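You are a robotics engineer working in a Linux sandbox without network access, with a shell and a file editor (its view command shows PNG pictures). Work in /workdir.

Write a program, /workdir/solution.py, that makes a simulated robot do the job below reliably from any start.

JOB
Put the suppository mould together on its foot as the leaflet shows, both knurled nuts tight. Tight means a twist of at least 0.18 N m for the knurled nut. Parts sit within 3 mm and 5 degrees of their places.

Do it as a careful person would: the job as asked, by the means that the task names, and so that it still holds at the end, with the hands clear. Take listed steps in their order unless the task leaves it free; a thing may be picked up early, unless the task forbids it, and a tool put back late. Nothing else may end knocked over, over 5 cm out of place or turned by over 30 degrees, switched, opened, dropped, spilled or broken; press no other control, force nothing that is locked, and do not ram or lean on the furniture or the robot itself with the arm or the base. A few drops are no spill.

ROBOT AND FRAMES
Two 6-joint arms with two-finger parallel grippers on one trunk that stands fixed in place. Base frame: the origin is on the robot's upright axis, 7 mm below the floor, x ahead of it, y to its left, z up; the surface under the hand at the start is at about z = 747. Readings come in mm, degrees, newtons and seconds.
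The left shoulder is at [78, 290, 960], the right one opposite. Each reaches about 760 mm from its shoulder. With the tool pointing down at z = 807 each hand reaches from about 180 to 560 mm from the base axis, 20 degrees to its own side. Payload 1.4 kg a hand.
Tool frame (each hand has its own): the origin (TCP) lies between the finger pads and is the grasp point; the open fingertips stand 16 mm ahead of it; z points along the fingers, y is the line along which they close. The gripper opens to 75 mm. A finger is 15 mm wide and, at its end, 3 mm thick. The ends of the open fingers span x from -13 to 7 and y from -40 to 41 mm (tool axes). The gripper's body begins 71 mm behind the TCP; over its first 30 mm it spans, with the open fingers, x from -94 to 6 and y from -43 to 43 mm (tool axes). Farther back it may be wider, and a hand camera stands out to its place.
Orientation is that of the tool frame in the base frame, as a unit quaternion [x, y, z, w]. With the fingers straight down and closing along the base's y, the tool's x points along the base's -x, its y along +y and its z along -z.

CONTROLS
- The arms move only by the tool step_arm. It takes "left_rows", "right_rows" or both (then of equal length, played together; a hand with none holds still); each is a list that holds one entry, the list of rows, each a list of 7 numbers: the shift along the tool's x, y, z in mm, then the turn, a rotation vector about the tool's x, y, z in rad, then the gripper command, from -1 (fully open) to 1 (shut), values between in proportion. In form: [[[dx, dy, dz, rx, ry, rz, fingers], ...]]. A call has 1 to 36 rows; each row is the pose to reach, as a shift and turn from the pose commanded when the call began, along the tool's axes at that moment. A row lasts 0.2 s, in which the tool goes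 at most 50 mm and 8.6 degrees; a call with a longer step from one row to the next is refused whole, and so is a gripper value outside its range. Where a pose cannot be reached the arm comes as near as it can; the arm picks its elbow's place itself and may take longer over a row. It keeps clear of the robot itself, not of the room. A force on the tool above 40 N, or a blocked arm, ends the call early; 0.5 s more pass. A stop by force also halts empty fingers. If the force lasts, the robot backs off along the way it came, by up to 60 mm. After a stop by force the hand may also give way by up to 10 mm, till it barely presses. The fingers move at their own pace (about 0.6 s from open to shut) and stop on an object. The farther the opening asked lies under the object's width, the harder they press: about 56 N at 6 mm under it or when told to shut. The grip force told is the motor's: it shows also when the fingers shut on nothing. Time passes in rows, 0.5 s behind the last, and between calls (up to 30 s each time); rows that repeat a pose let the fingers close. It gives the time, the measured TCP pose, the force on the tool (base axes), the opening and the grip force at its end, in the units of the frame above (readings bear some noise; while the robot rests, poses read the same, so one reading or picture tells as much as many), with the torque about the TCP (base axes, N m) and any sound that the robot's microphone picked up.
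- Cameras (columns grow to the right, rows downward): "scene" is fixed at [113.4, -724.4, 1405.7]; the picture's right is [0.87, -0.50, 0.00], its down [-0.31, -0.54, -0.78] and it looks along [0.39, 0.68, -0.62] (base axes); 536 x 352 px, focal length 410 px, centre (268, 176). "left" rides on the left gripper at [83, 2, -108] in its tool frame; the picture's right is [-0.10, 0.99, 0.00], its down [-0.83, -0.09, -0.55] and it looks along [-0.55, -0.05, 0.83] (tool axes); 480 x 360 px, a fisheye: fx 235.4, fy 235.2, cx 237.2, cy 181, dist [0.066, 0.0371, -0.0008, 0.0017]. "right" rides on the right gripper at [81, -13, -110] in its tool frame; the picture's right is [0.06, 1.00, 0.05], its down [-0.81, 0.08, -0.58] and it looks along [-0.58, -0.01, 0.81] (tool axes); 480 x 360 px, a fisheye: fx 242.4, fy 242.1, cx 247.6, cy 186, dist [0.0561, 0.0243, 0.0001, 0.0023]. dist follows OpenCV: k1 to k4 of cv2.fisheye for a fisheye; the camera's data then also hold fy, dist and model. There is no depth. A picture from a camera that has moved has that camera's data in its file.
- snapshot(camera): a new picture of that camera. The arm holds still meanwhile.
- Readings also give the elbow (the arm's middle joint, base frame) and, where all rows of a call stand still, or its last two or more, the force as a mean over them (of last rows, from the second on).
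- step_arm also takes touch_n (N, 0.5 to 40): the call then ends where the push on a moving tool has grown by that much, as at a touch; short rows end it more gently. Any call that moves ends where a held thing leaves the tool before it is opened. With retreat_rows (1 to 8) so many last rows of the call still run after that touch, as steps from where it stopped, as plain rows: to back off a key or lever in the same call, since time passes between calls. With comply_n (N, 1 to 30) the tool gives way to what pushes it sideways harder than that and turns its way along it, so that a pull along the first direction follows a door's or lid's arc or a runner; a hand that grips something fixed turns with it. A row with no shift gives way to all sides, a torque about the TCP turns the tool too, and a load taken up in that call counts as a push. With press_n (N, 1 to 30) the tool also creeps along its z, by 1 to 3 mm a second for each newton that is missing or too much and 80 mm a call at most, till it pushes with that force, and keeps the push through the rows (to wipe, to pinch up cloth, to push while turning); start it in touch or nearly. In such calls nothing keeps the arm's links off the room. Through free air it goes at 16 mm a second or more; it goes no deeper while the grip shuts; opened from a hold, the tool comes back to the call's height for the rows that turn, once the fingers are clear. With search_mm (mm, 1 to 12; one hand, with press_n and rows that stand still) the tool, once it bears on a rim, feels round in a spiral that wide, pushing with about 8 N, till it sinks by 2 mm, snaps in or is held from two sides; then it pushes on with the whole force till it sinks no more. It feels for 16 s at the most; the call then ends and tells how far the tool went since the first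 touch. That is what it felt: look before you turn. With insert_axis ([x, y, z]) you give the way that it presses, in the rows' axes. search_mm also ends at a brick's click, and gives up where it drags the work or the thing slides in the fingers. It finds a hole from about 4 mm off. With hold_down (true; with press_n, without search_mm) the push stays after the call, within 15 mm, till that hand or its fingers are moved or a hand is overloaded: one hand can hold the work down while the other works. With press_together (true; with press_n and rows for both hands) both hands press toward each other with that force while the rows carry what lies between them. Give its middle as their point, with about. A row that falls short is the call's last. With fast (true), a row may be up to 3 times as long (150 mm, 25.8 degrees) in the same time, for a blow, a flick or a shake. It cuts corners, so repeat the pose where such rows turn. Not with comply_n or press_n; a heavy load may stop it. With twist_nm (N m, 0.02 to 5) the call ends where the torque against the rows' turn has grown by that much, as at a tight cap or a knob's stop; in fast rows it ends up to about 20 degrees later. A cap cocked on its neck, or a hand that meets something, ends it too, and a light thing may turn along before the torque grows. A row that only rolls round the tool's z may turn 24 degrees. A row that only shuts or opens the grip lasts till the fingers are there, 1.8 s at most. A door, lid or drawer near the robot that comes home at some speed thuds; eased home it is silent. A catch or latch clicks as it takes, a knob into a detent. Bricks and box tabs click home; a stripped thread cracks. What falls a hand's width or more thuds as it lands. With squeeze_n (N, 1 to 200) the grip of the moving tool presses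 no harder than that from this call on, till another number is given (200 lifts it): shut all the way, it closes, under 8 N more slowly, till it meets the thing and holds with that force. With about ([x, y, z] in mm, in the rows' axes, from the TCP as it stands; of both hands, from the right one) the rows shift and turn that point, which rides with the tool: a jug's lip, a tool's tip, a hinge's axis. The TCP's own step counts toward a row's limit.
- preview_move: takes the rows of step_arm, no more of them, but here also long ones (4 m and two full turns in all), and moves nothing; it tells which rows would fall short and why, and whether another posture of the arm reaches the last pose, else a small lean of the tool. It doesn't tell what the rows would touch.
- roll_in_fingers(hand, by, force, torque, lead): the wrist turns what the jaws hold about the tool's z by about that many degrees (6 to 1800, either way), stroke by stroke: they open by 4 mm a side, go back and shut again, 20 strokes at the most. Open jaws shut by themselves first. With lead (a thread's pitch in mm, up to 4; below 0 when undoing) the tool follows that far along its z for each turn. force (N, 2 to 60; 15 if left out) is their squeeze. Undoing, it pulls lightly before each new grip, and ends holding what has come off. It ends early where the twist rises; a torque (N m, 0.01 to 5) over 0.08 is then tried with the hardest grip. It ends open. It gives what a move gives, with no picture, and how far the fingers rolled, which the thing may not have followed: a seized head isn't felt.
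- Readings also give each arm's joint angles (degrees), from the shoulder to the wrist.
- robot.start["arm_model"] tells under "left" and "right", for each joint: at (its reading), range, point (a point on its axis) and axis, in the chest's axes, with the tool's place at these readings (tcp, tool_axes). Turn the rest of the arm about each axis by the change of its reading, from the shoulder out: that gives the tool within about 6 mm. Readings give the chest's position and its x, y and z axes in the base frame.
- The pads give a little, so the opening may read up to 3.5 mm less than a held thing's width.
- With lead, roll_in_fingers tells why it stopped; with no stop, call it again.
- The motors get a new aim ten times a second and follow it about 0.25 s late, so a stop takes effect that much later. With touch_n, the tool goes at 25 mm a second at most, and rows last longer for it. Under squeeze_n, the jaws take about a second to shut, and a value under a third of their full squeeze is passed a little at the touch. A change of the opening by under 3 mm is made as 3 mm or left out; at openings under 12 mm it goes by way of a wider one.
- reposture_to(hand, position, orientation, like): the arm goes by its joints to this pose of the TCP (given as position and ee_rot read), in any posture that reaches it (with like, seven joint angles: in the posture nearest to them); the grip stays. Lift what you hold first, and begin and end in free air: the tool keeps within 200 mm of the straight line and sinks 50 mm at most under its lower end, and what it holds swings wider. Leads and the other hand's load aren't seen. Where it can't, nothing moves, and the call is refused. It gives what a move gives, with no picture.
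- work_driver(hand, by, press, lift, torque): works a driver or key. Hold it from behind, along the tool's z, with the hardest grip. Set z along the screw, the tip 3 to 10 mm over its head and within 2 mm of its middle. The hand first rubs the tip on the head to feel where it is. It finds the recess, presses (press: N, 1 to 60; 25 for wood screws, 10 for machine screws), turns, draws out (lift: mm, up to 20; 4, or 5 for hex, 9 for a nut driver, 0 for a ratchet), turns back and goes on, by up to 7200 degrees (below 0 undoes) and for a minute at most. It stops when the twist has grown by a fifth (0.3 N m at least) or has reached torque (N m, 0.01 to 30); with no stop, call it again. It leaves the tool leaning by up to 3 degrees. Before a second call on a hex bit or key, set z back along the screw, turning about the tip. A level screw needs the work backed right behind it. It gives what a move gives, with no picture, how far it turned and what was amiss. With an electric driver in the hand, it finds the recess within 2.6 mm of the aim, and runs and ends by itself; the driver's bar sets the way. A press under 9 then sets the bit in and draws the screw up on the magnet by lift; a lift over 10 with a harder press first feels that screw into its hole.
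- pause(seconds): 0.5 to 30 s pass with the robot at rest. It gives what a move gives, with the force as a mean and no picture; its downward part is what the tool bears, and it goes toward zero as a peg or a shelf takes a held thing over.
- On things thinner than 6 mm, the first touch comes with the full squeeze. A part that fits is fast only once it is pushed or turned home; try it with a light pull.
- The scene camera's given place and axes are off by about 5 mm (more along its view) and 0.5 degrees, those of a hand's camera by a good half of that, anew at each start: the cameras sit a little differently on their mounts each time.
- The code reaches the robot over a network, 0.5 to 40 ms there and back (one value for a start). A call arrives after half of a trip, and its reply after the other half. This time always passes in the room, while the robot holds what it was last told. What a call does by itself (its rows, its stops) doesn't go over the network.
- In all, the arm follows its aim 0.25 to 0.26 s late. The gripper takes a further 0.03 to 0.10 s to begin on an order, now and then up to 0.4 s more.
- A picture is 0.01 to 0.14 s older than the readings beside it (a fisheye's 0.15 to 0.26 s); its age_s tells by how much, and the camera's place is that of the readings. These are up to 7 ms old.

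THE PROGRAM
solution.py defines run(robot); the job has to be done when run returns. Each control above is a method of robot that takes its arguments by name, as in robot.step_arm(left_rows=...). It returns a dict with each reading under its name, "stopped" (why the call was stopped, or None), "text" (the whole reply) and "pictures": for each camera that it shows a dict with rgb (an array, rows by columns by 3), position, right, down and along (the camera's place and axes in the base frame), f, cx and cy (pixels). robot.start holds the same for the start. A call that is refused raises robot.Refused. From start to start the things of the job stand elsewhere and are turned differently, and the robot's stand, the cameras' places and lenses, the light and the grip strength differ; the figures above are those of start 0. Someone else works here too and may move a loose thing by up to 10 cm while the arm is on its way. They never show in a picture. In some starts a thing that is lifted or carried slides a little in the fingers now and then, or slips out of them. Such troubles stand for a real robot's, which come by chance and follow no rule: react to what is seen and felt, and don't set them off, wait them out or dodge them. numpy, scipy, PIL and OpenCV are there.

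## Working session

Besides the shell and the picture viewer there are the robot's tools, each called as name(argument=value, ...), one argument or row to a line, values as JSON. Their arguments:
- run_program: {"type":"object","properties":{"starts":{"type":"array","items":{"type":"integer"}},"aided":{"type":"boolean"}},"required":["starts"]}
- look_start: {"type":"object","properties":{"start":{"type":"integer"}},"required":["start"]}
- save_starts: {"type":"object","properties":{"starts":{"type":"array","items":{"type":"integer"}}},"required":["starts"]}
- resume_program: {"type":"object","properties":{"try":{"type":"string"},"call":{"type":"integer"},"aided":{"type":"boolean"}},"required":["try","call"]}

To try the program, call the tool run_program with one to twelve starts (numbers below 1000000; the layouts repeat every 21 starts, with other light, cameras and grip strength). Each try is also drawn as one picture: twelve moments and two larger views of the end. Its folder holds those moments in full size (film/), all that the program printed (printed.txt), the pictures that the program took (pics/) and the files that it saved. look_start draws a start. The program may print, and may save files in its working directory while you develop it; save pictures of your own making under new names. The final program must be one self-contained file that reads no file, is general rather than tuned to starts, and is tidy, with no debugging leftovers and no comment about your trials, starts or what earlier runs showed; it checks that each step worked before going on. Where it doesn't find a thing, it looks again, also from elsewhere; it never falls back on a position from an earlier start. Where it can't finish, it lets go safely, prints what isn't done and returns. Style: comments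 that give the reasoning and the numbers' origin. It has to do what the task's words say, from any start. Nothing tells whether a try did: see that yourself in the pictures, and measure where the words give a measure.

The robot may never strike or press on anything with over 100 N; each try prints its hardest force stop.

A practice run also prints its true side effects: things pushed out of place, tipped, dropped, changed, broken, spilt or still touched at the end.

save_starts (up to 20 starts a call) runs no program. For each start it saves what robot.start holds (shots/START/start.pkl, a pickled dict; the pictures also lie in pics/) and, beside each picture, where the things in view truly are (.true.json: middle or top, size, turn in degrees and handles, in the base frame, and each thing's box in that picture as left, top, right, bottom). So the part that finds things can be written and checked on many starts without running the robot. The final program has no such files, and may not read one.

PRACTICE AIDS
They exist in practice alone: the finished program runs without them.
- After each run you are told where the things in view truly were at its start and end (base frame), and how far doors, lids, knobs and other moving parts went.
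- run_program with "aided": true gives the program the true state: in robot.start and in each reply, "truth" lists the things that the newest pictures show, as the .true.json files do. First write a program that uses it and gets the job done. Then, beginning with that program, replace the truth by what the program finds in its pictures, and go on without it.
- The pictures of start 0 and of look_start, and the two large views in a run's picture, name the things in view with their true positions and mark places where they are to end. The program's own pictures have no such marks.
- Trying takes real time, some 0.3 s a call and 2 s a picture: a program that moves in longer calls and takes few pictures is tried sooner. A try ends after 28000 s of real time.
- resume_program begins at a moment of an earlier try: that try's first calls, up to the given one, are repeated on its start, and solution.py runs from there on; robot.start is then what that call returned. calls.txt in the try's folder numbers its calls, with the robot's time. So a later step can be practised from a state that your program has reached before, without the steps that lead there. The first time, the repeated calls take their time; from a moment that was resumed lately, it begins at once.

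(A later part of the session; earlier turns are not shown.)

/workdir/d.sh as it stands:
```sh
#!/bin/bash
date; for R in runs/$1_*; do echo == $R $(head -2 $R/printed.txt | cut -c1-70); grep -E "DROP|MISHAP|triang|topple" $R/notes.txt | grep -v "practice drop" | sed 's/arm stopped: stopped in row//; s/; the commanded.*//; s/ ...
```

run_program(
  starts=[77,78,79,80,81,82,83,84,85,86],
  aided=true,
)

```text
start 77: the program ran to its end; ended at 4322 s after 1370 calls; force stops 0; side effects: sm nut1 on the floor; picture: runs/044_start77/film.png
truly, at the start (base frame, mm): tip plate middle [687.0, -373.0, 744.0], turned -91.0 degrees; barrel plate middle [316.0, 254.0, 746.0], turned -17.0 degrees; pouring frame middle [523.0, 347.0, 742.0], turned -159.0 degrees; guide pin middle [288.0, 3.0, 744.0], turned 35.0 degrees; guide pin middle [491.0, -229.0, 744.0], turned -38.0 degrees; dust lid middle [486.0, -351.0, 750.0], turned -44.0 degrees; knurled nut middle [469.0, -151.0, 752.0], turned -145.0 degrees; knurled nut middle [387.0, -215.0, 752.0], turned -132.0 degrees; pin block middle [447.0, 103.0, 755.0], turned -77.0 degrees; mould foot middle [567.0, -41.0, 772.0], turned -93.0 degrees
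truly, at the end (base frame, mm): tip plate middle [456.0, -145.0, 762.0], turned 96.0 degrees; barrel plate middle [456.0, -144.0, 779.0], turned 96.0 degrees; pouring frame middle [456.0, -145.0, 793.0], turned 96.0 degrees; guide pin middle [462.0, -201.0, 786.0], turned -11.0 degrees; guide pin middle [450.0, -89.0, 786.0], turned 21.0 degrees; dust lid middle [486.0, -351.0, 750.0], turned -44.0 degrees; knurled nut middle [465.0, -225.0, 813.0], turned -7.0 degrees; knurled nut middle [-498.0, -1042.0, 10.0], turned -54.0 degrees; mould foot middle [456.0, -145.0, 772.0], turned -84.0 degrees
Giving up: Mishap('there is no way to find the nut').
Not done: nut, lid.
3957 16

start 78: the program ran to its end; ended at 952 s after 344 calls; force stops 0; side effects: none; picture: runs/044_start78/film.png
truly, at the start (base frame, mm): tip plate middle [483.0, 41.0, 748.0], turned 56.0 degrees; barrel plate middle [534.0, -539.0, 751.0], turned 75.0 degrees; pouring frame middle [648.0, -10.0, 746.0], turned 30.0 degrees; guide pin middle [357.0, -189.0, 748.0], turned -25.0 degrees; guide pin middle [294.0, -100.0, 748.0], turned 42.0 degrees; dust lid middle [406.0, -620.0, 755.0], turned -4.0 degrees; knurled nut middle [466.0, -503.0, 756.0], turned -47.0 degrees; knurled nut middle [197.0, -333.0, 756.0], turned -110.0 degrees; pin block middle [366.0, -272.0, 788.0], turned 92.0 degrees; mould foot middle [497.0, -294.0, 776.0], turned -89.0 degrees
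truly, at the end (base frame, mm): tip plate middle [496.0, -293.0, 766.0], turned 91.0 degrees; barrel plate middle [496.0, -293.0, 783.0], turned -89.0 degrees; pouring frame middle [496.0, -294.0, 798.0], turned 91.0 degrees; guide pin middle [604.0, -246.0, 748.0], turned 117.0 degrees; guide pin middle [388.0, -24.0, 748.0], turned -176.0 degrees; dust lid middle [406.0, -620.0, 755.0], turned -4.0 degrees; knurled nut middle [466.0, -503.0, 756.0], turned -47.0 degrees; knurled nut middle [197.0, -333.0, 756.0], turned -110.0 degrees; pin block middle [366.0, -272.0, 788.0], turned 92.0 degrees; mould foot middle [497.0, -294.0, 776.0], turned -89.0 degrees
Giving up: Mishap('the right arm stopped: stopped in row 9 (right hand): the held thing left the tool; the commanded pose is now the measured one').
Not done: guide pin, guide pin, nut, nut, lid.
848 10

start 79: the program ran to its end; ended at 2658 s after 923 calls; force stops 0; side effects: none; picture: runs/044_start79/film.png
truly, at the start (base frame, mm): tip plate middle [599.0, -192.0, 746.0], turned 119.0 degrees; barrel plate middle [391.0, 265.0, 748.0], turned -134.0 degrees; pouring frame middle [564.0, 306.0, 744.0], turned 95.0 degrees; guide pin middle [461.0, 79.0, 745.0], turned -41.0 degrees; guide pin middle [509.0, 251.0, 745.0], turned -158.0 degrees; dust lid middle [431.0, -133.0, 752.0], turned -19.0 degrees; knurled nut middle [407.0, 10.0, 753.0], turned -21.0 degrees; knurled nut middle [349.0, 108.0, 753.0], turned -39.0 degrees; pin block middle [418.0, 154.0, 756.0], turned -82.0 degrees; mould foot middle [534.0, 66.0, 772.0], turned -101.0 degrees
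truly, at the end (base frame, mm): tip plate middle [415.0, -134.0, 762.0], turned -110.0 degrees; barrel plate middle [416.0, -133.0, 778.0], turned 70.0 degrees; pouring frame middle [415.0, -133.0, 791.0], turned 70.0 degrees; guide pin middle [433.0, -84.0, 785.0], turned -32.0 degrees; guide pin middle [397.0, -182.0, 785.0], turned 30.0 degrees; dust lid middle [310.0, 11.0, 751.0], turned -131.0 degrees; knurled nut middle [389.0, -204.0, 810.0], turned -122.0 degrees; knurled nut middle [442.0, -63.0, 810.0], turned -127.0 degrees; pin block middle [418.0, 154.0, 756.0], turned -82.0 degrees; mould foot middle [416.0, -134.0, 772.0], turned -110.0 degrees
Giving up: Mishap('there is no way to get at the lid').
Not done: lid.
2792 12

start 80: the program ran to its end; ended at 1934 s after 698 calls; force stops 0; side effects: none; picture: runs/044_start80/film.png
truly, at the start (base frame, mm): tip plate middle [674.0, -98.0, 752.0], turned 85.0 degrees; barrel plate middle [627.0, -378.0, 753.0], turned 122.0 degrees; pouring frame middle [400.0, 169.0, 750.0], turned -160.0 degrees; guide pin middle [619.0, 65.0, 751.0], turned -138.0 degrees; guide pin middle [580.0, 185.0, 751.0], turned -60.0 degrees; dust lid middle [496.0, -351.0, 757.0], turned -174.0 degrees; knurled nut middle [426.0, -296.0, 759.0], turned 101.0 degrees; knurled nut middle [500.0, -514.0, 759.0], turned -141.0 degrees; pin block middle [430.0, -29.0, 761.0], turned -30.0 degrees; mould foot middle [537.0, -158.0, 778.0], turned -107.0 degrees
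truly, at the end (base frame, mm): tip plate middle [482.0, -188.0, 768.0], turned -76.0 degrees; barrel plate middle [481.0, -188.0, 784.0], turned -76.0 degrees; pouring frame middle [481.0, -188.0, 797.0], turned -76.0 degrees; guide pin middle [494.0, -239.0, 791.0], turned 30.0 degrees; guide pin middle [468.0, -136.0, 791.0], turned 23.0 degrees; dust lid middle [481.0, -187.0, 809.0], turned -76.0 degrees; knurled nut middle [463.0, -114.0, 816.0], turned -176.0 degrees; knurled nut middle [501.0, -262.0, 816.0], turned 170.0 degrees; mould foot middle [482.0, -188.0, 778.0], turned -76.0 degrees
The mould is together and both nuts are tight.
2195 4

start 81: the program ran to its end; ended at 2362 s after 863 calls; force stops 0; side effects: none; picture: runs/044_start81/film.png
truly, at the start (base frame, mm): tip plate middle [531.0, 334.0, 755.0], turned 148.0 degrees; barrel plate middle [376.0, 370.0, 757.0], turned -83.0 degrees; pouring frame middle [632.0, -283.0, 753.0], turned -111.0 degrees; guide pin middle [329.0, 138.0, 755.0], turned -167.0 degrees; guide pin middle [375.0, 3.0, 755.0], turned 36.0 degrees; dust lid middle [450.0, 41.0, 761.0], turned 128.0 degrees; knurled nut middle [367.0, 67.0, 763.0], turned 3.0 degrees; knurled nut middle [493.0, -120.0, 763.0], turned -15.0 degrees; pin block middle [405.0, 189.0, 765.0], turned -86.0 degrees; mould foot middle [566.0, 84.0, 782.0], turned -68.0 degrees
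truly, at the end (base frame, mm): tip plate middle [482.0, 337.0, 772.0], turned 99.0 degrees; barrel plate middle [482.0, 337.0, 789.0], turned -81.0 degrees; pouring frame middle [482.0, 337.0, 803.0], turned -81.0 degrees; guide pin middle [491.0, 283.0, 796.0], turned 44.0 degrees; guide pin middle [474.0, 391.0, 796.0], turned 36.0 degrees; dust lid middle [482.0, 336.0, 815.0], turned -81.0 degrees; knurled nut middle [494.0, 259.0, 823.0], turned 155.0 degrees; knurled nut middle [469.0, 415.0, 823.0], turned 80.0 degrees; mould foot middle [482.0, 337.0, 782.0], turned -81.0 degrees; pin block middle [405.0, 189.0, 765.0], turned -86.0 degrees
The mould is together and both nuts are tight.
2585 4

start 82: the program ran to its end; ended at 3150 s after 1046 calls; force stops 0; side effects: none; picture: runs/044_start82/film.png
truly, at the start (base frame, mm): tip plate middle [296.0, 81.0, 744.0], turned -38.0 degrees; barrel plate middle [624.0, -311.0, 746.0], turned 131.0 degrees; pouring frame middle [528.0, 150.0, 742.0], turned -108.0 degrees; guide pin middle [442.0, -108.0, 743.0], turned -171.0 degrees; guide pin middle [469.0, -242.0, 743.0], turned 60.0 degrees; dust lid middle [374.0, -171.0, 750.0], turned -145.0 degrees; knurled nut middle [616.0, -153.0, 751.0], turned -139.0 degrees; knurled nut middle [479.0, -364.0, 751.0], turned 14.0 degrees; pin block middle [433.0, 21.0, 754.0], turned -87.0 degrees; mould foot middle [540.0, -76.0, 771.0], turned -88.0 degrees
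truly, at the end (base frame, mm): tip plate middle [442.0, -174.0, 761.0], turned -98.0 degrees; barrel plate middle [442.0, -174.0, 777.0], turned -99.0 degrees; pouring frame middle [442.0, -173.0, 792.0], turned -99.0 degrees; guide pin middle [450.0, -119.0, 785.0], turned -15.0 degrees; guide pin middle [434.0, -228.0, 785.0], turned -174.0 degrees; dust lid middle [442.0, -174.0, 804.0], turned -99.0 degrees; knurled nut middle [454.0, -95.0, 812.0], turned 136.0 degrees; knurled nut middle [430.0, -252.0, 812.0], turned -179.0 degrees; mould foot middle [442.0, -173.0, 771.0], turned -99.0 degrees
The mould is together and both nuts are tight.
3133 8

start 83: the program ran to its end; ended at 2772 s after 975 calls; force stops 0; side effects: none; picture: runs/044_start83/film.png
truly, at the start (base frame, mm): tip plate middle [579.0, 167.0, 746.0], turned 76.0 degrees; barrel plate middle [664.0, -385.0, 748.0], turned 117.0 degrees; pouring frame middle [424.0, 163.0, 744.0], turned 104.0 degrees; guide pin middle [511.0, -196.0, 746.0], turned -41.0 degrees; guide pin middle [374.0, -92.0, 746.0], turned -23.0 degrees; dust lid middle [533.0, -334.0, 752.0], turned -127.0 degrees; knurled nut middle [444.0, -267.0, 754.0], turned -174.0 degrees; knurled nut middle [498.0, -151.0, 754.0], turned 171.0 degrees; pin block middle [463.0, -7.0, 756.0], turned -122.0 degrees
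truly, at the end (base frame, mm): tip plate middle [456.0, -253.0, 763.0], turned 66.0 degrees; barrel plate middle [455.0, -253.0, 779.0], turned -114.0 degrees; pouring frame middle [456.0, -253.0, 792.0], turned 66.0 degrees; guide pin middle [434.0, -302.0, 786.0], turned 51.0 degrees; guide pin middle [477.0, -205.0, 786.0], turned -30.0 degrees; dust lid middle [456.0, -253.0, 804.0], turned -114.0 degrees; knurled nut middle [425.0, -324.0, 812.0], turned 117.0 degrees; knurled nut middle [487.0, -183.0, 812.0], turned 59.0 degrees; mould foot middle [456.0, -254.0, 773.0], turned -114.0 degrees; scrap tray middle [408.0, 771.0, 753.0], turned -81.0 degrees
The mould is together and both nuts are tight.
2962 3

start 84: the program ran to its end; ended at 2170 s after 767 calls; force stops 0; side effects: none; picture: runs/044_start84/film.png
truly, at the start (base frame, mm): tip plate middle [477.0, 156.0, 754.0], turned 107.0 degrees; barrel plate middle [678.0, -182.0, 756.0], turned -92.0 degrees; pouring frame middle [639.0, 131.0, 752.0], turned 96.0 degrees; guide pin middle [470.0, -330.0, 753.0], turned 166.0 degrees; guide pin middle [399.0, -88.0, 753.0], turned -11.0 degrees; dust lid middle [444.0, -413.0, 759.0], turned 111.0 degrees; knurled nut middle [439.0, -177.0, 761.0], turned 52.0 degrees; knurled nut middle [440.0, 31.0, 761.0], turned 170.0 degrees; pin block middle [496.0, -13.0, 763.0], turned -136.0 degrees; mould foot middle [574.0, -147.0, 779.0], turned -100.0 degrees
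truly, at the end (base frame, mm): tip plate middle [473.0, -171.0, 770.0], turned 97.0 degrees; barrel plate middle [474.0, -171.0, 785.0], turned -83.0 degrees; pouring frame middle [473.0, -171.0, 798.0], turned 97.0 degrees; guide pin middle [479.0, -222.0, 791.0], turned 111.0 degrees; guide pin middle [467.0, -120.0, 791.0], turned 24.0 degrees; dust lid middle [473.0, -171.0, 809.0], turned 97.0 degrees; knurled nut middle [482.0, -244.0, 816.0], turned 164.0 degrees; knurled nut middle [465.0, -98.0, 816.0], turned -34.0 degrees; mould foot middle [473.0, -171.0, 779.0], turned -83.0 degrees
The mould is together and both nuts are tight.
2297 6

start 85: the program ran to its end; ended at 1396 s after 505 calls; force stops 0; side effects: none; picture: runs/044_start85/film.png
truly, at the start (base frame, mm): tip plate middle [409.0, -367.0, 746.0], turned 97.0 degrees; barrel plate middle [560.0, 231.0, 748.0], turned -138.0 degrees; pouring frame middle [326.0, 46.0, 744.0], turned 117.0 degrees; guide pin middle [419.0, -158.0, 745.0], turned 64.0 degrees; guide pin middle [482.0, -229.0, 745.0], turned 93.0 degrees; dust lid middle [557.0, -309.0, 752.0], turned 79.0 degrees; knurled nut middle [684.0, -165.0, 754.0], turned -68.0 degrees; knurled nut middle [659.0, 62.0, 754.0], turned -148.0 degrees; pin block middle [484.0, -39.0, 756.0], turned -72.0 degrees; mould foot middle [606.0, -113.0, 774.0], turned -96.0 degrees
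truly, at the end (base frame, mm): tip plate middle [487.0, -220.0, 763.0], turned 94.0 degrees; barrel plate middle [486.0, -221.0, 780.0], turned -86.0 degrees; pouring frame middle [486.0, -220.0, 795.0], turned 94.0 degrees; guide pin middle [794.0, -308.0, 745.0], turned -64.0 degrees; guide pin middle [491.0, -276.0, 787.0], turned 47.0 degrees; dust lid middle [364.0, -538.0, 752.0], turned 150.0 degrees; knurled nut middle [684.0, -165.0, 754.0], turned -68.0 degrees; knurled nut middle [659.0, 62.0, 754.0], turned -148.0 degrees; mould foot middle [487.0, -220.0, 774.0], turned -86.0 degrees
Giving up: Mishap('there is no way to get at the guide pin').
Not done: guide pin, nut, nut, lid.
1355 11

start 86: the program ran to its end; ended at 3450 s after 1133 calls; force stops 0; side effects: none; picture: runs/044_start86/film.png
truly, at the start (base frame, mm): tip plate middle [352.0, 192.0, 742.0], turned -31.0 degrees; barrel plate middle [739.0, -304.0, 744.0], turned 105.0 degrees; pouring frame middle [599.0, 254.0, 740.0], turned -16.0 degrees; guide pin middle [396.0, -5.0, 741.0], turned -101.0 degrees; guide pin middle [513.0, -147.0, 741.0], turned 85.0 degrees; dust lid middle [433.0, -299.0, 748.0], turned 37.0 degrees; knurled nut middle [550.0, 144.0, 750.0], turned -104.0 degrees; knurled nut middle [406.0, -108.0, 750.0], turned -178.0 degrees; pin block middle [480.0, 56.0, 752.0], turned -33.0 degrees
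truly, at the end (base frame, mm): tip plate middle [443.0, -161.0, 760.0], turned -99.0 degrees; barrel plate middle [443.0, -162.0, 776.0], turned -99.0 degrees; pouring frame middle [443.0, -162.0, 791.0], turned -99.0 degrees; guide pin middle [434.0, -217.0, 783.0], turned -173.0 degrees; guide pin middle [452.0, -106.0, 783.0], turned 118.0 degrees; dust lid middle [443.0, -161.0, 803.0], turned -99.0 degrees; knurled nut middle [431.0, -242.0, 811.0], turned -151.0 degrees; knurled nut middle [457.0, -82.0, 811.0], turned -83.0 degrees; mould foot middle [444.0, -162.0, 770.0], turned -99.0 degrees
The mould is together and both nuts are tight.
3446 6
```

```bash
cd /workdir && ./d.sh 044
```

```text
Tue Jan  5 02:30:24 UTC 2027
== runs/044_start77 Giving up: Mishap('there is no way to find the nut'). Not done: nut, lid.
124 ! hand does not get down to the foot
232 ! right 19 (right hand): the held thing left the tool
239 ! tip plate has been moved
312 ! mould is not where it was
476 DROP barrel plate [ 62. -3. 105.] {(47, -80, 8, 180)}
579 ! left 17 (left hand): the held thing left the tool
591 triangulated guide pin 0.25 [ 282. -165. 91.] 74.82
663 DROP nut [-67. 40. 115.] {(-311, 81, 14, 0), (-64, 39, 32, 0)}
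673 triangulated nut 0.84 [-65. 40. 31.] 0.21
840 DROP nut [-62. 12. 145.] {(-81, -0, 75, 0), (-657, 1145, -717, 96), (-630, 1149, -720, 137)}
850 triangulated nut 0.11 [-58. 17. 93.] 7.03
906 triangulated nut 0.04 [-59. 17. 90.] 23.51
906 !re is no way to find the nut
917 triangulated nut 0.21 [-61. 12. 94.] 6.76
== runs/044_start78 Giving up: Mishap('the right arm stopped: stopped in row 9 (right hand Not done: guide pin, guide pin, nut, nut, lid.
52 ! right 9 (right hand): the held thing left the tool
185 DROP guide pin [-31. 0. 175.] {(48, -107, 6, 83), (194, 203, 6, 84)}
222 ! right 12 (right hand): the held thing left the tool
6 266 ! guide pin is not where it was
337 ! right 9 (right hand): the held thing left the tool
== runs/044_start79 Giving up: Mishap('there is no way to get at the lid'). Not done: lid.
378 ! right 13 (right hand): the held thing left the tool
392 triangulated nut 0.77 [180. 158. 12.] 69.36
545 DROP nut [ 57. 48. 106.] {(-76, 0, 72, 0), (63, 64, 14, 90)}
556 triangulated nut 0.77 [63. 64. 13.] 89.09
580 ! nut has been moved
590 triangulated nut 0.80 [148. 118. 14.] 88.36
730 DROP lid [-21. -14. 110.] {(-38, -96, 13, 127)}
740 triangulated lid 0.78 [-38. -94. 20.] 141.30
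750 ! lid is not between the fingers
782 topple right 1 0.12
800 triangulated lid 0.80 [51. 97. 12.] 127.31
807 !re is no way to get at the lid
827 ! lid is not where it was
838 triangulated lid 0.81 [ 39. 130. 13.] 123.01
== runs/044_start80 The mould is together and both nuts are tight. 2195 4
115 ! right 15 (right hand): the held thing left the tool
137 DROP tip plate [ 9. -55. 86.] {(6, -78, 8, 0)}
376 DROP nut [-88. 45. 93.] {(-321, 57, 15, 0), (-135, 124, 13, 72)}
387 triangulated nut 0.76 [-133. 126. 12.] 70.60
538 DROP nut [-33. 23. 137.] {(-76, -1, 72, 0), (-20, 129, 13, 72)}
== runs/044_start81 The mould is together and both nuts are tight. 2585 4
288 DROP barrel plate [ 27. 47. 117.] None
298 triangulated barrel plate 1.00 [ 24. 110. 9.] 0.09
485 DROP nut [-118. 21. 104.] {(-452, 66, 15, 0), (-136, 54, 14, 90)}
495 triangulated nut 0.85 [-136. 53. 13.] 89.61
683 DROP nut [-10. 6. 136.] {(-11, 5, 64, 0), (-79, 1, 75, 0)}
693 triangulated nut 0.84 [-11. 6. 63.] 0.43
825 DROP lid [-88. 1. 116.] {(-193, -35, 13, 0)}
== runs/044_start82 The mould is together and both nuts are tight. 3133 8
92 ! guide pin has turned in the fingers
299 ! left 13 (left hand): the held thing left the tool
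433 ! left 12 (left hand): the held thing left the tool
613 ! right 7 (right hand): the held thing left the tool
656 DROP nut [-45. -32. 138.] {(-81, -244, 13, 90), (-80, -1, 75, 0)}
696 ! left 8 (left hand): the held thing left the tool
708 triangulated nut 0.73 [114. 127. 13.] 72.22
833 ! right 15 (right hand): the held thing left the tool
874 DROP lid [114. -29. 151.] {(131, -104, 13, 127)}
5 906 topple left 1 0.00
976 topple left 1 0.24
996 triangulated lid 0.90 [106. 169. 14.] 127.20
996 topple left 1 1.15
== runs/044_start83 The mould is together and both nuts are tight. 2962 3
360 DROP tip plate [ 4. 10. 109.] {(11, 64, 15, 157)}
370 triangulated tip plate 1.00 [11. 64. 14.] 23.39
531 DROP guide pin [-92. 25. 113.] {(-130, 156, 7, 83), (114, 141, 7, 83)}
541 triangulated guide pin 0.31 [-97. 39. 80.] 107.09
645 DROP guide pin [ 69. 30. 116.] {(-53, 0, 47, 0), (175, 136, 7, 83)}
656 triangulated guide pin 0.43 [197. -31. 126.] 124.04
== runs/044_start84 The mould is together and both nuts are tight. 2297 6
61 ! nut has been moved
71 triangulated nut 0.69 [136. 242. 12.] 70.25
321 DROP guide pin [-52. -2. 117.] {(-51, -1, 46, 0), (90, 65, 8, 83)}
331 triangulated guide pin 0.98 [-51. 0. 45.] 0.45
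399 DROP nut [ 37. -26. 111.] {(212, 92, 14, 72), (103, -173, 15, 90)}
409 triangulated nut 0.39 [ 100. -182. 8.] 67.85
2 414 ! nut is not where it was
728 DROP lid [-27. -1. 105.] {(-25, 1, 81, 25)}
738 triangulated lid 0.94 [-24. 1. 80.] 25.03
== runs/044_start85 Giving up: Mishap('there is no way to get at the guide pin'). Not done: guide pin, nut, nut, lid.
252 DROP tip plate [ -8. 2. 114.] {(-12, 2, 76, 0)}
262 triangulated tip plate 1.00 [-11. 1. 77.] 0.33
387 DROP guide pin [ -1. -23. 137.] {(127, 98, 5, 83), (-167, -292, 5, 83), (-164, -294, 5, 83)}
397 triangulated guide pin 0.31 [ 70. -92. 122.] 97.80
9 460 !re is no way to get at the guide pin
== runs/044_start86 The mould is together and both nuts are tight. 3446 6
261 ! hand does not get down to the foot
404 DROP barrel plate [-32. -60. 129.] {(-51, -77, 8, 0)}
571 DROP guide pin [ 59. -1. 119.] {(-56, 1, 48, 0), (35, 3, 62, 101)}
580 triangulated guide pin 0.46 [33. 1. 65.] 84.34
645 triangulated guide pin 0.43 [33. 2. 71.] 84.42
648 ! guide pin is not where it was
655 triangulated guide pin 0.48 [34. 4. 72.] 89.24
725 triangulated guide pin 0.42 [35. 3. 71.] 84.37
729 ! guide pin is not where it was
737 triangulated guide pin 0.51 [35. 2. 66.] 91.58
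806 triangulated guide pin 0.49 [33. -1. 68.] 93.42
1097 DROP lid [-42. -12. 119.] {(-52, -95, 12, 0)}
```

```bash
cd /workdir && ls && wc -l src/* && cat build.py
```

```text
ba.py
build.py
ck.py
cp.py
crop.py
d.sh
dev.py
dry.py
dry2.py
ed.py
fing.py
kin.py
lay.py
leaf.py
lk.py
ls.py
m.sh
mem.py
mm.py
mont.py
n.sh
off.py
pics
pins.py
plot.py
pp.py
runs
shots
solution.py
src
start0
t0.py
t1.py
t10.py
t11.py
t12.py
t13.py
t14.py
t15.py
t16.py
t17.py
t18.py
t19.py
t2.py
t20.py
t21.py
t22.py
t23.py
t24.py
t25.py
t26.py
t27.py
t28.py
t3.py
t4.py
t5.py
t6.py
t7.py
t8.py
t9.py
tab.py
tr.py
v
zoom.py
   154 src/a_geom.py
    99 src/b_shapes.py
    94 src/base0.py
    98 src/c_parts.py
    60 src/d_hand.py
    36 src/e1.py
    18 src/e2.py
    11 src/e3.py
    23 src/e4.py
   230 src/e_view.py
   404 src/f_world.py
    91 src/g_arms.py
    70 src/h_space.py
   238 src/i_mover.py
   341 src/j_grips.py
   138 src/k_handle.py
   397 src/l_job.py
     0 src/x0.py
    22 src/x1.py
    22 src/x10.py
    18 src/x2.py
    20 src/x3.py
    14 src/x4.py
    17 src/x5.py
    22 src/x6.py
    24 src/x7.py
    36 src/x8.py
    20 src/x9.py
    55 src/zdev.py
  2772 total
"""build.py [final | experiment.py] [checkpoint]"""
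import glob,sys,os,re
src=''.join(open(f).read() for f in sorted(glob.glob('/workdir/src/[a-z]_*.py')))
a=sys.argv[1:]
if a[:1]==['final']:
    src=''.join(l for l in src.splitlines(True) if not l.rstrip().endswith('#DEV'))
    src=re.sub(r'\n{4,}','\n\n\n',src)
else:
    src+=open('/workdir/src/zdev.py').read()
    src+=f'\nRESUME = {os.path.abspath(a[1]) if a[1:] else None!r}\n'+open(f'/workdir/src/{a[0]}.py').read()
compile(src,'s','exec');open('/workdir/solution.py','w').write(src)
```

```bash
cd /workdir && cat src/l_job*
```

```text
# ----------------------------------------------------------------------------------------------
# The job
# ----------------------------------------------------------------------------------------------

PITCH = 1.25        # an M8 thread
# A nut that runs freely reads up to 0.12 N m, which is friction in the joints, and the pads slip on
# the knurl at about 0.55. So SNUG is the first sure sign of the seat, and TIGHT is 0.18 with a margin.
SNUG, FIRM, TIGHT = .18, .28, .38
PATIENCE = 12       # setbacks in one step


def leaflet():
    """The steps in the leaflet's order: the part, its place on the foot, and how far above that place
    it first meets a stud or a rim."""
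    steps = [(name, 0, z, STUD_TOP - 1 - z) for name, z in zip(PLATES, PLATE_LEVELS)]
    steps += [("guide pin", x, STACK_TOP - PIN_SHAFT, PIN_SHAFT) for x in (-PIN_X, PIN_X)]
    steps += [("nut", x, STACK_TOP, STUD_TOP - STACK_TOP) for x in (-STUD_X, STUD_X)]
    steps += [("lid", 0, STACK_TOP - LID_PLUG, LID_PLUG)]
    return [SimpleNamespace(name=name, place=np.array([x, 0, z]), mouth=mouth, part=None, done=False)
            for name, x, z, mouth in steps]


class Job(Handler):
    def __init__(self, robot):
        super().__init__(robot)
        self.planner, self.steps = Planner(self.world, self.space), leaflet()
        self.missing = set()        # sought in vain, and not sought again till they are needed
        self.detour = False         # after every second mishap the direct way is not simply tried again

    def relay(self, part, fittings=(), keep_off=()):
        plan = self.planner.relay(part, fittings, keep_off)
        if plan:
            if part.holder == "table":
                self.pick(part, plan.take)
            self.set_down(part, plan.put)
        return bool(plan)

    def draw_near(self, part):
        plan = self.planner.drag(part)
        if plan and plan.cleared:
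            nearest = min(plan.cleared, key=lambda p: self.world.distance(part, self.world.hull(p)).min())
            return self.relay(nearest, keep_off=[plan.swept])
        if plan:
            self.pull(part, plan)
        return bool(plan)

    def seat(self, part, step, offset=0 * Z):
        """The pose of a part at an offset from its place, turned as it is now as far as it may be."""
        foot = self.world.frame(self.world.foot)
        R = foot[:3, :3].T @ self.world.frame(part)[:3, :3]
        R = aligned(R[:, 2], Z) @ R if part.kind.round else rz(180 * (R[0, 0] < 0))
        return foot @ pose(R, step.place * self.world.scale + offset)

    def offset(self, part, step):
        """How far a part is from its place, along the foot's axes."""
        return apply(inv(self.world.frame(self.world.foot)), self.world.frame(part)[:3, 3]) - step.place * self.world.scale

    # ---- nuts --------------------------------------------------------------------------------

    def circle(self, hand, start, centre, first, last):
        """The postures that take the tool clockwise round a vertical axis, between two angles from the pose start."""
        angles = np.linspace(first, last, 2 + int(abs(last - first) / 14))[1:]
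        return [self.posture(hand, turned_about(rz(-a), centre) @ start) for a in angles]

    def threads(self, nut, step, span):
        """Gives a nut that rests on its stud the first turn. It has caught the thread if it then stands a light pull."""
        hand, T = nut.holder, self.seat(nut, step, self.offset(nut, step) * [.5, .5, 1])
        self.move(hand, self.circle(hand, T @ inv(nut.T), T[:3, 3], 0, span), -2 * Z)
        if self.lower(nut, T @ pose(rz(-span)), -3.0, 1.0) < 3:
            return True
        self.move(hand, self.circle(hand, shift(8 * Z) @ T @ inv(nut.T), T[:3, 3], span, 0))
        return False

    def stroke(self, hand, nut, span, stride):
        """Turns the gripped nut by up to span degrees, in small steps while it bears. Gives the angle, and
        whether the nut is tight; a weak grip slips before TIGHT, which shows as a twist that stays high."""
        start, turned, twists = self.world.tool(hand), 0, [SNUG * (stride < span)]
        while turned < span:
            onward = min(turned + (stride if twists[-1] < SNUG and max(twists) < FIRM else 4), span)
            self.move(hand, self.circle(hand, start, self.world.frame(nut)[:3, 3], turned, onward), fast=True)
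            turned = onward
            twists.append(self.arms.reply[hand + "_wrist_torque"][2])
            if twists[-1] >= TIGHT or sum(twist >= FIRM for twist in twists) > 5:
                note("  twists", twists)  #DEV
                return turned, True
        note("  twists", twists)  #DEV
        return turned, False

    def tighten(self, nut, step, put):
        """Runs a started nut down stroke by stroke, seeing it sink, till the twist shows that it is tight."""
        world, hand = self.world, put.hand
        world.put(nut, world.foot, pose(put.T[:3, :3], world.frame(nut)[:3, 3]), [.3, .3, 1], [.3, .3, 0])
        self.reach_for(hand, nut, put.grip.T, put.opening)
        for _ in range(int(1.5 * 360 * step.mouth / PITCH / put.span)):
            self.grasp(hand, nut, put.grip)
            turned, tight = self.stroke(hand, nut, put.span - 10, 360 if self.offset(nut, step)[2] > 2 else 21)
            self.release(hand, put.opening)
            nut.T = shift(-PITCH * turned / 360 * Z) @ nut.T
            world.doubt(nut, [0, 0, .2], 0)
            if tight:
                self.lift(hand)
                self.look(hand)
                note("  tight", self.offset(nut, step))  #DEV
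                step.done = True
                return
            T = world.frame(nut) @ put.grip.T
            back = self.circle(hand, shift(4 * Z) @ T, world.frame(nut)[:3, 3], turned, 0)
            self.move(hand, [*back, *shaken(back[-1], self.posture(hand, T), 1.5, 2, 8)], fast=True)
            self.behold(hand, nut)
            note("  regrip", gap(world.frame(nut) @ put.grip.T, world.tool(hand))[:3], self.offset(nut, step)[2])  #DEV
            if norm(gap(world.frame(nut) @ put.grip.T, world.tool(hand))[:3]) > 2.5:
                self.settle(hand, world.frame(nut) @ put.grip.T, within=2.0, size=1.5)
        raise Mishap("the nut does not get tight")

    # ---- fitting -----------------------------------------------------------------------------

    def engage(self, part, step, put):
        """Gets a held part started on its studs or in its hole. After a miss the aim is corrected by
        what the camera shows, and it also spirals outward in case that is itself off, most along a slanting view."""
        hand, mouth = part.holder, step.mouth * self.world.scale
        self.settle(hand, self.seat(part, step, (mouth + 12) * Z) @ inv(part.T))
        self.behold(hand, part)
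        correction = np.zeros(3)
        slant = (inv(self.world.frame(self.world.foot)) @ self.world.tool(hand))[:3, 2] * [1, 1, 0]
        for attempt in range(10):
            aim, depth = rz(137 * attempt) @ X * .8 * np.sqrt(max(attempt - 1, 0)), 0
            aim += 2 * (aim @ slant) * slant
            for push in (0.0, 1.0, 2.0) if part.name == "nut" else (1.0, 2.2, 3.5):
                depth = max(0, depth - self.lower(part, self.seat(part, step, aim + correction + (mouth - depth) * Z), push))
                if depth > 5:
                    break
            self.look(hand)
            offset = self.offset(part, step)
            note("  engage", attempt, aim[:2], offset - mouth * Z, angle_between(self.world.frame(part)[:3, 2], Z))  #DEV
            if self.threads(part, step, put.span - 10) if part.name == "nut" else self.started(part, step):
                return
            correction += .6 * np.clip(aim - offset, -3, 3) * [1, 1, 0]
            self.lower(part, self.seat(part, step, (mouth + 5) * Z))
        raise Mishap(f"the {part.name} does not go in")

    def started(self, part, step):
        """Whether a part would stay where it is if it were let go: a nut does on top of its stud."""
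        offset = self.offset(part, step) - step.mouth * self.world.scale * Z
        above, aside = {"nut": (1.5, 3), "guide pin": (-4, 13)}.get(part.name, (-4, 6))    # 14 mm from a pin is the frame's window
        return offset[2] < above and norm(offset[:2]) < aside and angle(inv(self.seat(part, step)) @ self.world.frame(part)) < 25

    def hover(self, part, step, put):
        """Brings a held part over its place and makes sure of both. The part itself may hide the mould."""
        world, hand = self.world, put.hand
        T = shift((step.mouth * world.scale + 25) * Z) @ put.T @ put.grip.T
        self.travel(hand, self.posture(hand, T))
        view = self.behold(hand, part)
        if angle(part.T @ put.grip.T) > 4:
            raise Mishap(f"the {part.name} has turned in the fingers")
        asides = [shift(45 * side * world.frame(world.foot)[:3, 1]) @ T for side in (-1, 1)]
        asides = [U for U in asides if self.space.strain(hand, U, put.grip.width, rise=0) < np.inf]
        while view.seen.keys().isdisjoint(world.mould()) and world.foot.holder and asides:
            self.glide(hand, asides.pop())
            view = self.look(hand)
        if view.seen.keys().isdisjoint(world.mould()):
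            world.lose(world.foot)
        if not world.foot.holder or norm(self.seat(part, step)[:3, 3] - put.T[:3, 3]) > 10:
            raise Mishap("the mould is not where it was")

    def sink(self, part, step):
        """Lowers a started part. Where it catches, it is eased and tried a little aside. A pin that is
        held aslant would jam, so it is left to slide the last bit by itself."""
        rest, catches = 9 if part.name == "guide pin" and part.grip.way == 0 else 0, 0
        while catches < (2 if rest else 6) and self.offset(part, step)[2] > 1.5 * (1 + rest):
            height = max(self.offset(part, step)[2] - 16, rest)
            short = self.lower(part, self.seat(part, step, height * Z), 2.0)
            if short > (8 if height else 1.5):
                aside, catches = rz(90 + 137 * catches) @ X, catches + 1
                note("  caught", height, short)  #DEV
                self.lower(part, self.seat(part, step, aside + (height + short + 2) * Z), -1.0)
                self.look(part.holder)
                self.lower(part, self.seat(part, step, (1 + catches) * aside + height * Z), 2.0, 3.0)

    def leave(self, part, step, opening):
        """Lets go of a part on the mould."""
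        world, hand = self.world, part.holder
        height = (part.name == "nut") * (step.mouth * world.scale - .6)
        world.put(part, world.foot, self.seat(part, step, height * Z), [.5, .5, 2], .5)
        step.part = part
        self.release(hand, opening)
        self.lift(hand, 60)
        step.done = part in self.look(hand).seen and part.name != "nut" and self.in_place(step)
        note("  seated", self.offset(part, step), step.done)  #DEV

    def fit(self, part, step, put):
        note("fit", part.name)  #DEV
        self.hover(part, step, put)
        self.engage(part, step, put)
        if part.name != "nut":
            self.sink(part, step)
        self.leave(part, step, put.opening)

    # ---- checking ----------------------------------------------------------------------------

    def in_place(self, step):
        """The job allows 3 mm and 5 degrees; some of that is left for the camera's error."""
        tilt = angle_between(self.world.frame(step.part)[:3, 2], Z)
        return norm(self.offset(step.part, step)) < 2.2 and tilt < 3.5

    def inspect(self, step):
        """Whether the part is seen on the mould, from up to three sides. If not, it may have fallen off."""
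        world, part = self.world, step.part
        top = apply(world.frame(part), part.kind.hull[:, 2].max() * Z)
        if any(part in self.peer(*post).seen for post in itertools.islice(self.vantages(top, world.foot.T[:3, 0]), 3)):
            return True
        T = world.frame(part)
        world.lose(part)
        if self.seek(part):
            step.part = None
        else:
            world.put(part, world.foot, T, [.5, .5, 2], .5)
        return False

    def secure(self, step):
        """Sees to a part that is on the mould but not known to be home."""
        part = step.part
        if part.name == "nut" and not self.detour:
            self.tighten(part, step, self.best(self.planner.fittings(part, step.place), "reach the nut"))
        elif not self.inspect(step):
            step.done = step.part is part and part.name != "nut"    # it was felt to go in, and it is nowhere else
        elif part.name == "nut":
            return
        elif self.in_place(step):
            step.done = True
        else:
            take = self.best(self.planner.holds(part), f"take the {part.name} again")
            self.setbacks += 1
            if self.started(part, step) and self.setbacks % 3:
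                self.take(part, take)
                self.sink(part, step)
                self.leave(part, step, take.opening)
            else:
                self.pick(part, take)

    # ---- going through the steps -------------------------------------------------------------

    @staticmethod
    def best(plans, purpose):
        if not plans:
            raise Mishap(f"there is no way to {purpose}")
        return plans[0]

    def unload(self, part, step):
        """Goes on with a part that is in a hand: from the grip that it now has, or by way of the table."""
        planner, wanted = self.planner, part.name == step.name and not step.part
        hold, = planner.holds(part)
        puts = planner.fittings(part, step.place, [(hold.hand, hold.grip)]) if wanted and not self.detour else []
        if puts:
            self.fit(part, step, puts[0])
        elif not self.relay(part, planner.fittings(part, step.place) if wanted else ()):
            raise Mishap(f"there is no place to put the {part.name} down")

    def fetch(self, step):
        """Fits a part from the table, or does the next thing that it takes to get at one."""
        world, planner = self.world, self.planner
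        parts = [part for part in world.named(step.name) if part.holder == "table"][::-1 if self.setbacks > 3 else 1]
        fittings = planner.fittings(self.best(parts, f"find the {step.name}"), step.place)
        for part in parts * (not self.detour):
            if plan := planner.carry(part, world.frame(part), fittings):
                self.pick(part, plan.take)
                return self.fit(part, step, plan.put)
            if part.name == "lid" and part.kind.way(part.T) and (plan := planner.toppling(part, world.frame(part))):
                return self.topple(part, plan)
        if not fittings:
            others = [planner.hindrance(lambda: planner.fittings(parts[0], step.place))]
        elif any(self.relay(part, fittings) for part in parts):
            return None
        else:
            others = (planner.hindrance(lambda: planner.holds(part), part) for part in parts)
        keep_off = [world.hull(part) for part in (world.foot, *parts)]
        if any(other and self.relay(other, keep_off=keep_off) for other in others):
            return None
        if fittings and step.name in PLATES and self.draw_near(parts[0]):
            return None
        if fittings and self.setbacks % 2 and (plan := planner.nudge(parts[0])):
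            return self.pull(parts[0], plan)
        return self.explore(parts[0] if fittings else world.foot)

    def explore(self, part):
        """Where no plan is found, some of what counts as taken may only not have been seen."""
        posts = itertools.islice(self.vantages(self.world.middle(part) + 20 * Z), 3)
        self.space.carve([self.peer(*post) for post in posts])
        raise Mishap(f"there is no way to get at the {part.name}")

    def advance(self, step):
        """Does the next thing that a step needs, going only by where everything is now."""
        world = self.world
        if step.part and step.part.holder is not world.foot:
            step.part = None
        if not world.foot.holder and not self.seek(world.foot):
            raise Mishap("the foot is nowhere to be seen")
        for part in filter(None, map(self.load, SIDE)):
            return self.unload(part, step)
        for part in world.parts:
            if not part.holder and (part.name == step.name or part not in self.missing) and not self.seek(part):
                self.missing.add(part)
            if part.name == step.name and part.holder == "table" and not step.part and self.started(part, step):
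                world.put(part, world.foot, world.frame(part), 1, 1)        # it has fallen into its place
                step.part = part
        if self.planner.shortfall(world.foot, world.frame(world.foot)) > 15 * self.steps[0].done + 10 * max(self.setbacks - 2, 0):
            return self.draw_near(world.foot) or self.explore(world.foot)
        if step.part:
            return self.secure(step)
        early = step is self.steps[0] and self.setbacks < 2 and self.planner.shut_in()
        return early and self.relay(early) or self.fetch(step)

    def recover(self, step):
        """After a mishap: finds out what the hands hold, and takes them clear."""
        world = self.world
        for hand in SIDE:
            part, opening = self.load(hand), world.state[hand].opening
            if part and part.name == step.name and self.started(part, step):
                self.leave(part, step, part.grip.width + 12)
            elif part and not -6 < opening - part.grip.width < 8:
                world.lose(part)
            if abs(self.arms.q(hand) - PARKED[hand]).max() > 8:
                low = apply(world.tool(hand), self.outline(hand))[:, 2].min() - world.table
                if not self.load(hand) and self.arms.opening[hand] == 0:
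                    self.release(hand, opening + 14)
                if low < 100 and leeway(world.posture(hand, shift(30 * Z) @ world.tool(hand))) > -3:
                    self.lift(hand, 30)
                self.look(hand, strict=True)

    def accomplish(self, step):
        """Works at a step till it is done. Raises the last mishap if there are too many."""
        self.setbacks, upset = 0, False
        for _ in range(45):
            checkpoint(self, step.name)  #DEV
            try:
                if upset:
                    self.recover(step)
                self.detour, self.planner.whim = upset and self.setbacks % 2 == 0, np.clip(self.setbacks - 1, 0, 3)
                upset = False
                self.advance(step)
            except (Mishap, self.robot.Refused) as mishap:
                note("MISHAP", str(mishap))  #DEV
                self.setbacks, upset = self.setbacks + 1, True
                if self.setbacks > PATIENCE:
                    raise
            if step.done:
                return
            if self.setbacks > PATIENCE:
                break
        raise Mishap(f"the {step.name} does not get to its place")

    def review(self):
        """Looks at the mould from both ends. A part that is seen out of its place has to be done again.
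        The plates are hidden by now, but they are down if the nuts are."""
        foot = self.world.frame(self.world.foot)
        for x in (-PIN_X, PIN_X):
            for post in itertools.islice(self.vantages(apply(foot, [x, 0, STUD_TOP + 20]), foot[:3, 0]), 1):
                self.peer(*post)
        for step in self.steps:
            note("review", step.name, self.offset(step.part, step))  #DEV
            step.done = step.name in PLATES or self.in_place(step)

    def withdraw(self):
        """Puts down what is still in a hand, and takes the hands away."""
        undone = [step for step in self.steps if not step.done]
        actions = [lambda: self.recover(undone[0])] if undone else []
        for hand in sorted(SIDE, key=lambda hand: not self.load(hand)):
            actions += [lambda hand=hand: self.load(hand) and self.relay(self.load(hand))] * 2
            actions += [lambda hand=hand: self.travel(hand, PARKED[hand], None if self.load(hand) else FULLY_OPEN)]
        for action in actions:
            try:
                action()
            except (Mishap, self.robot.Refused) as mishap:
                print(f"While withdrawing, {mishap}.")


def run(robot):
    robot = Counting(robot)  #DEV
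    job = Job(robot)
    if RESUME: job = restore(Job, robot, RESUME); job.survey = lambda: None  #DEV
    try:
        job.survey()
        for _ in range(2):
            for step in job.steps:
                if not step.done:
                    job.accomplish(step)
            job.review()
            if all(step.done for step in job.steps):
                break
    except Exception as error:      # whatever it was, the hands still have to let go and come clear
        print(f"Giving up: {error!r}.")
        note(traceback.format_exc())  #DEV
    job.withdraw()
    undone = [step.name for step in job.steps if not step.done]
    print("Not done: " + ", ".join(undone) + "." if undone else "The mould is together and both nuts are tight.")
    print(round(time.time() - DEV.t0), DEV.mishaps)  #DEV
```

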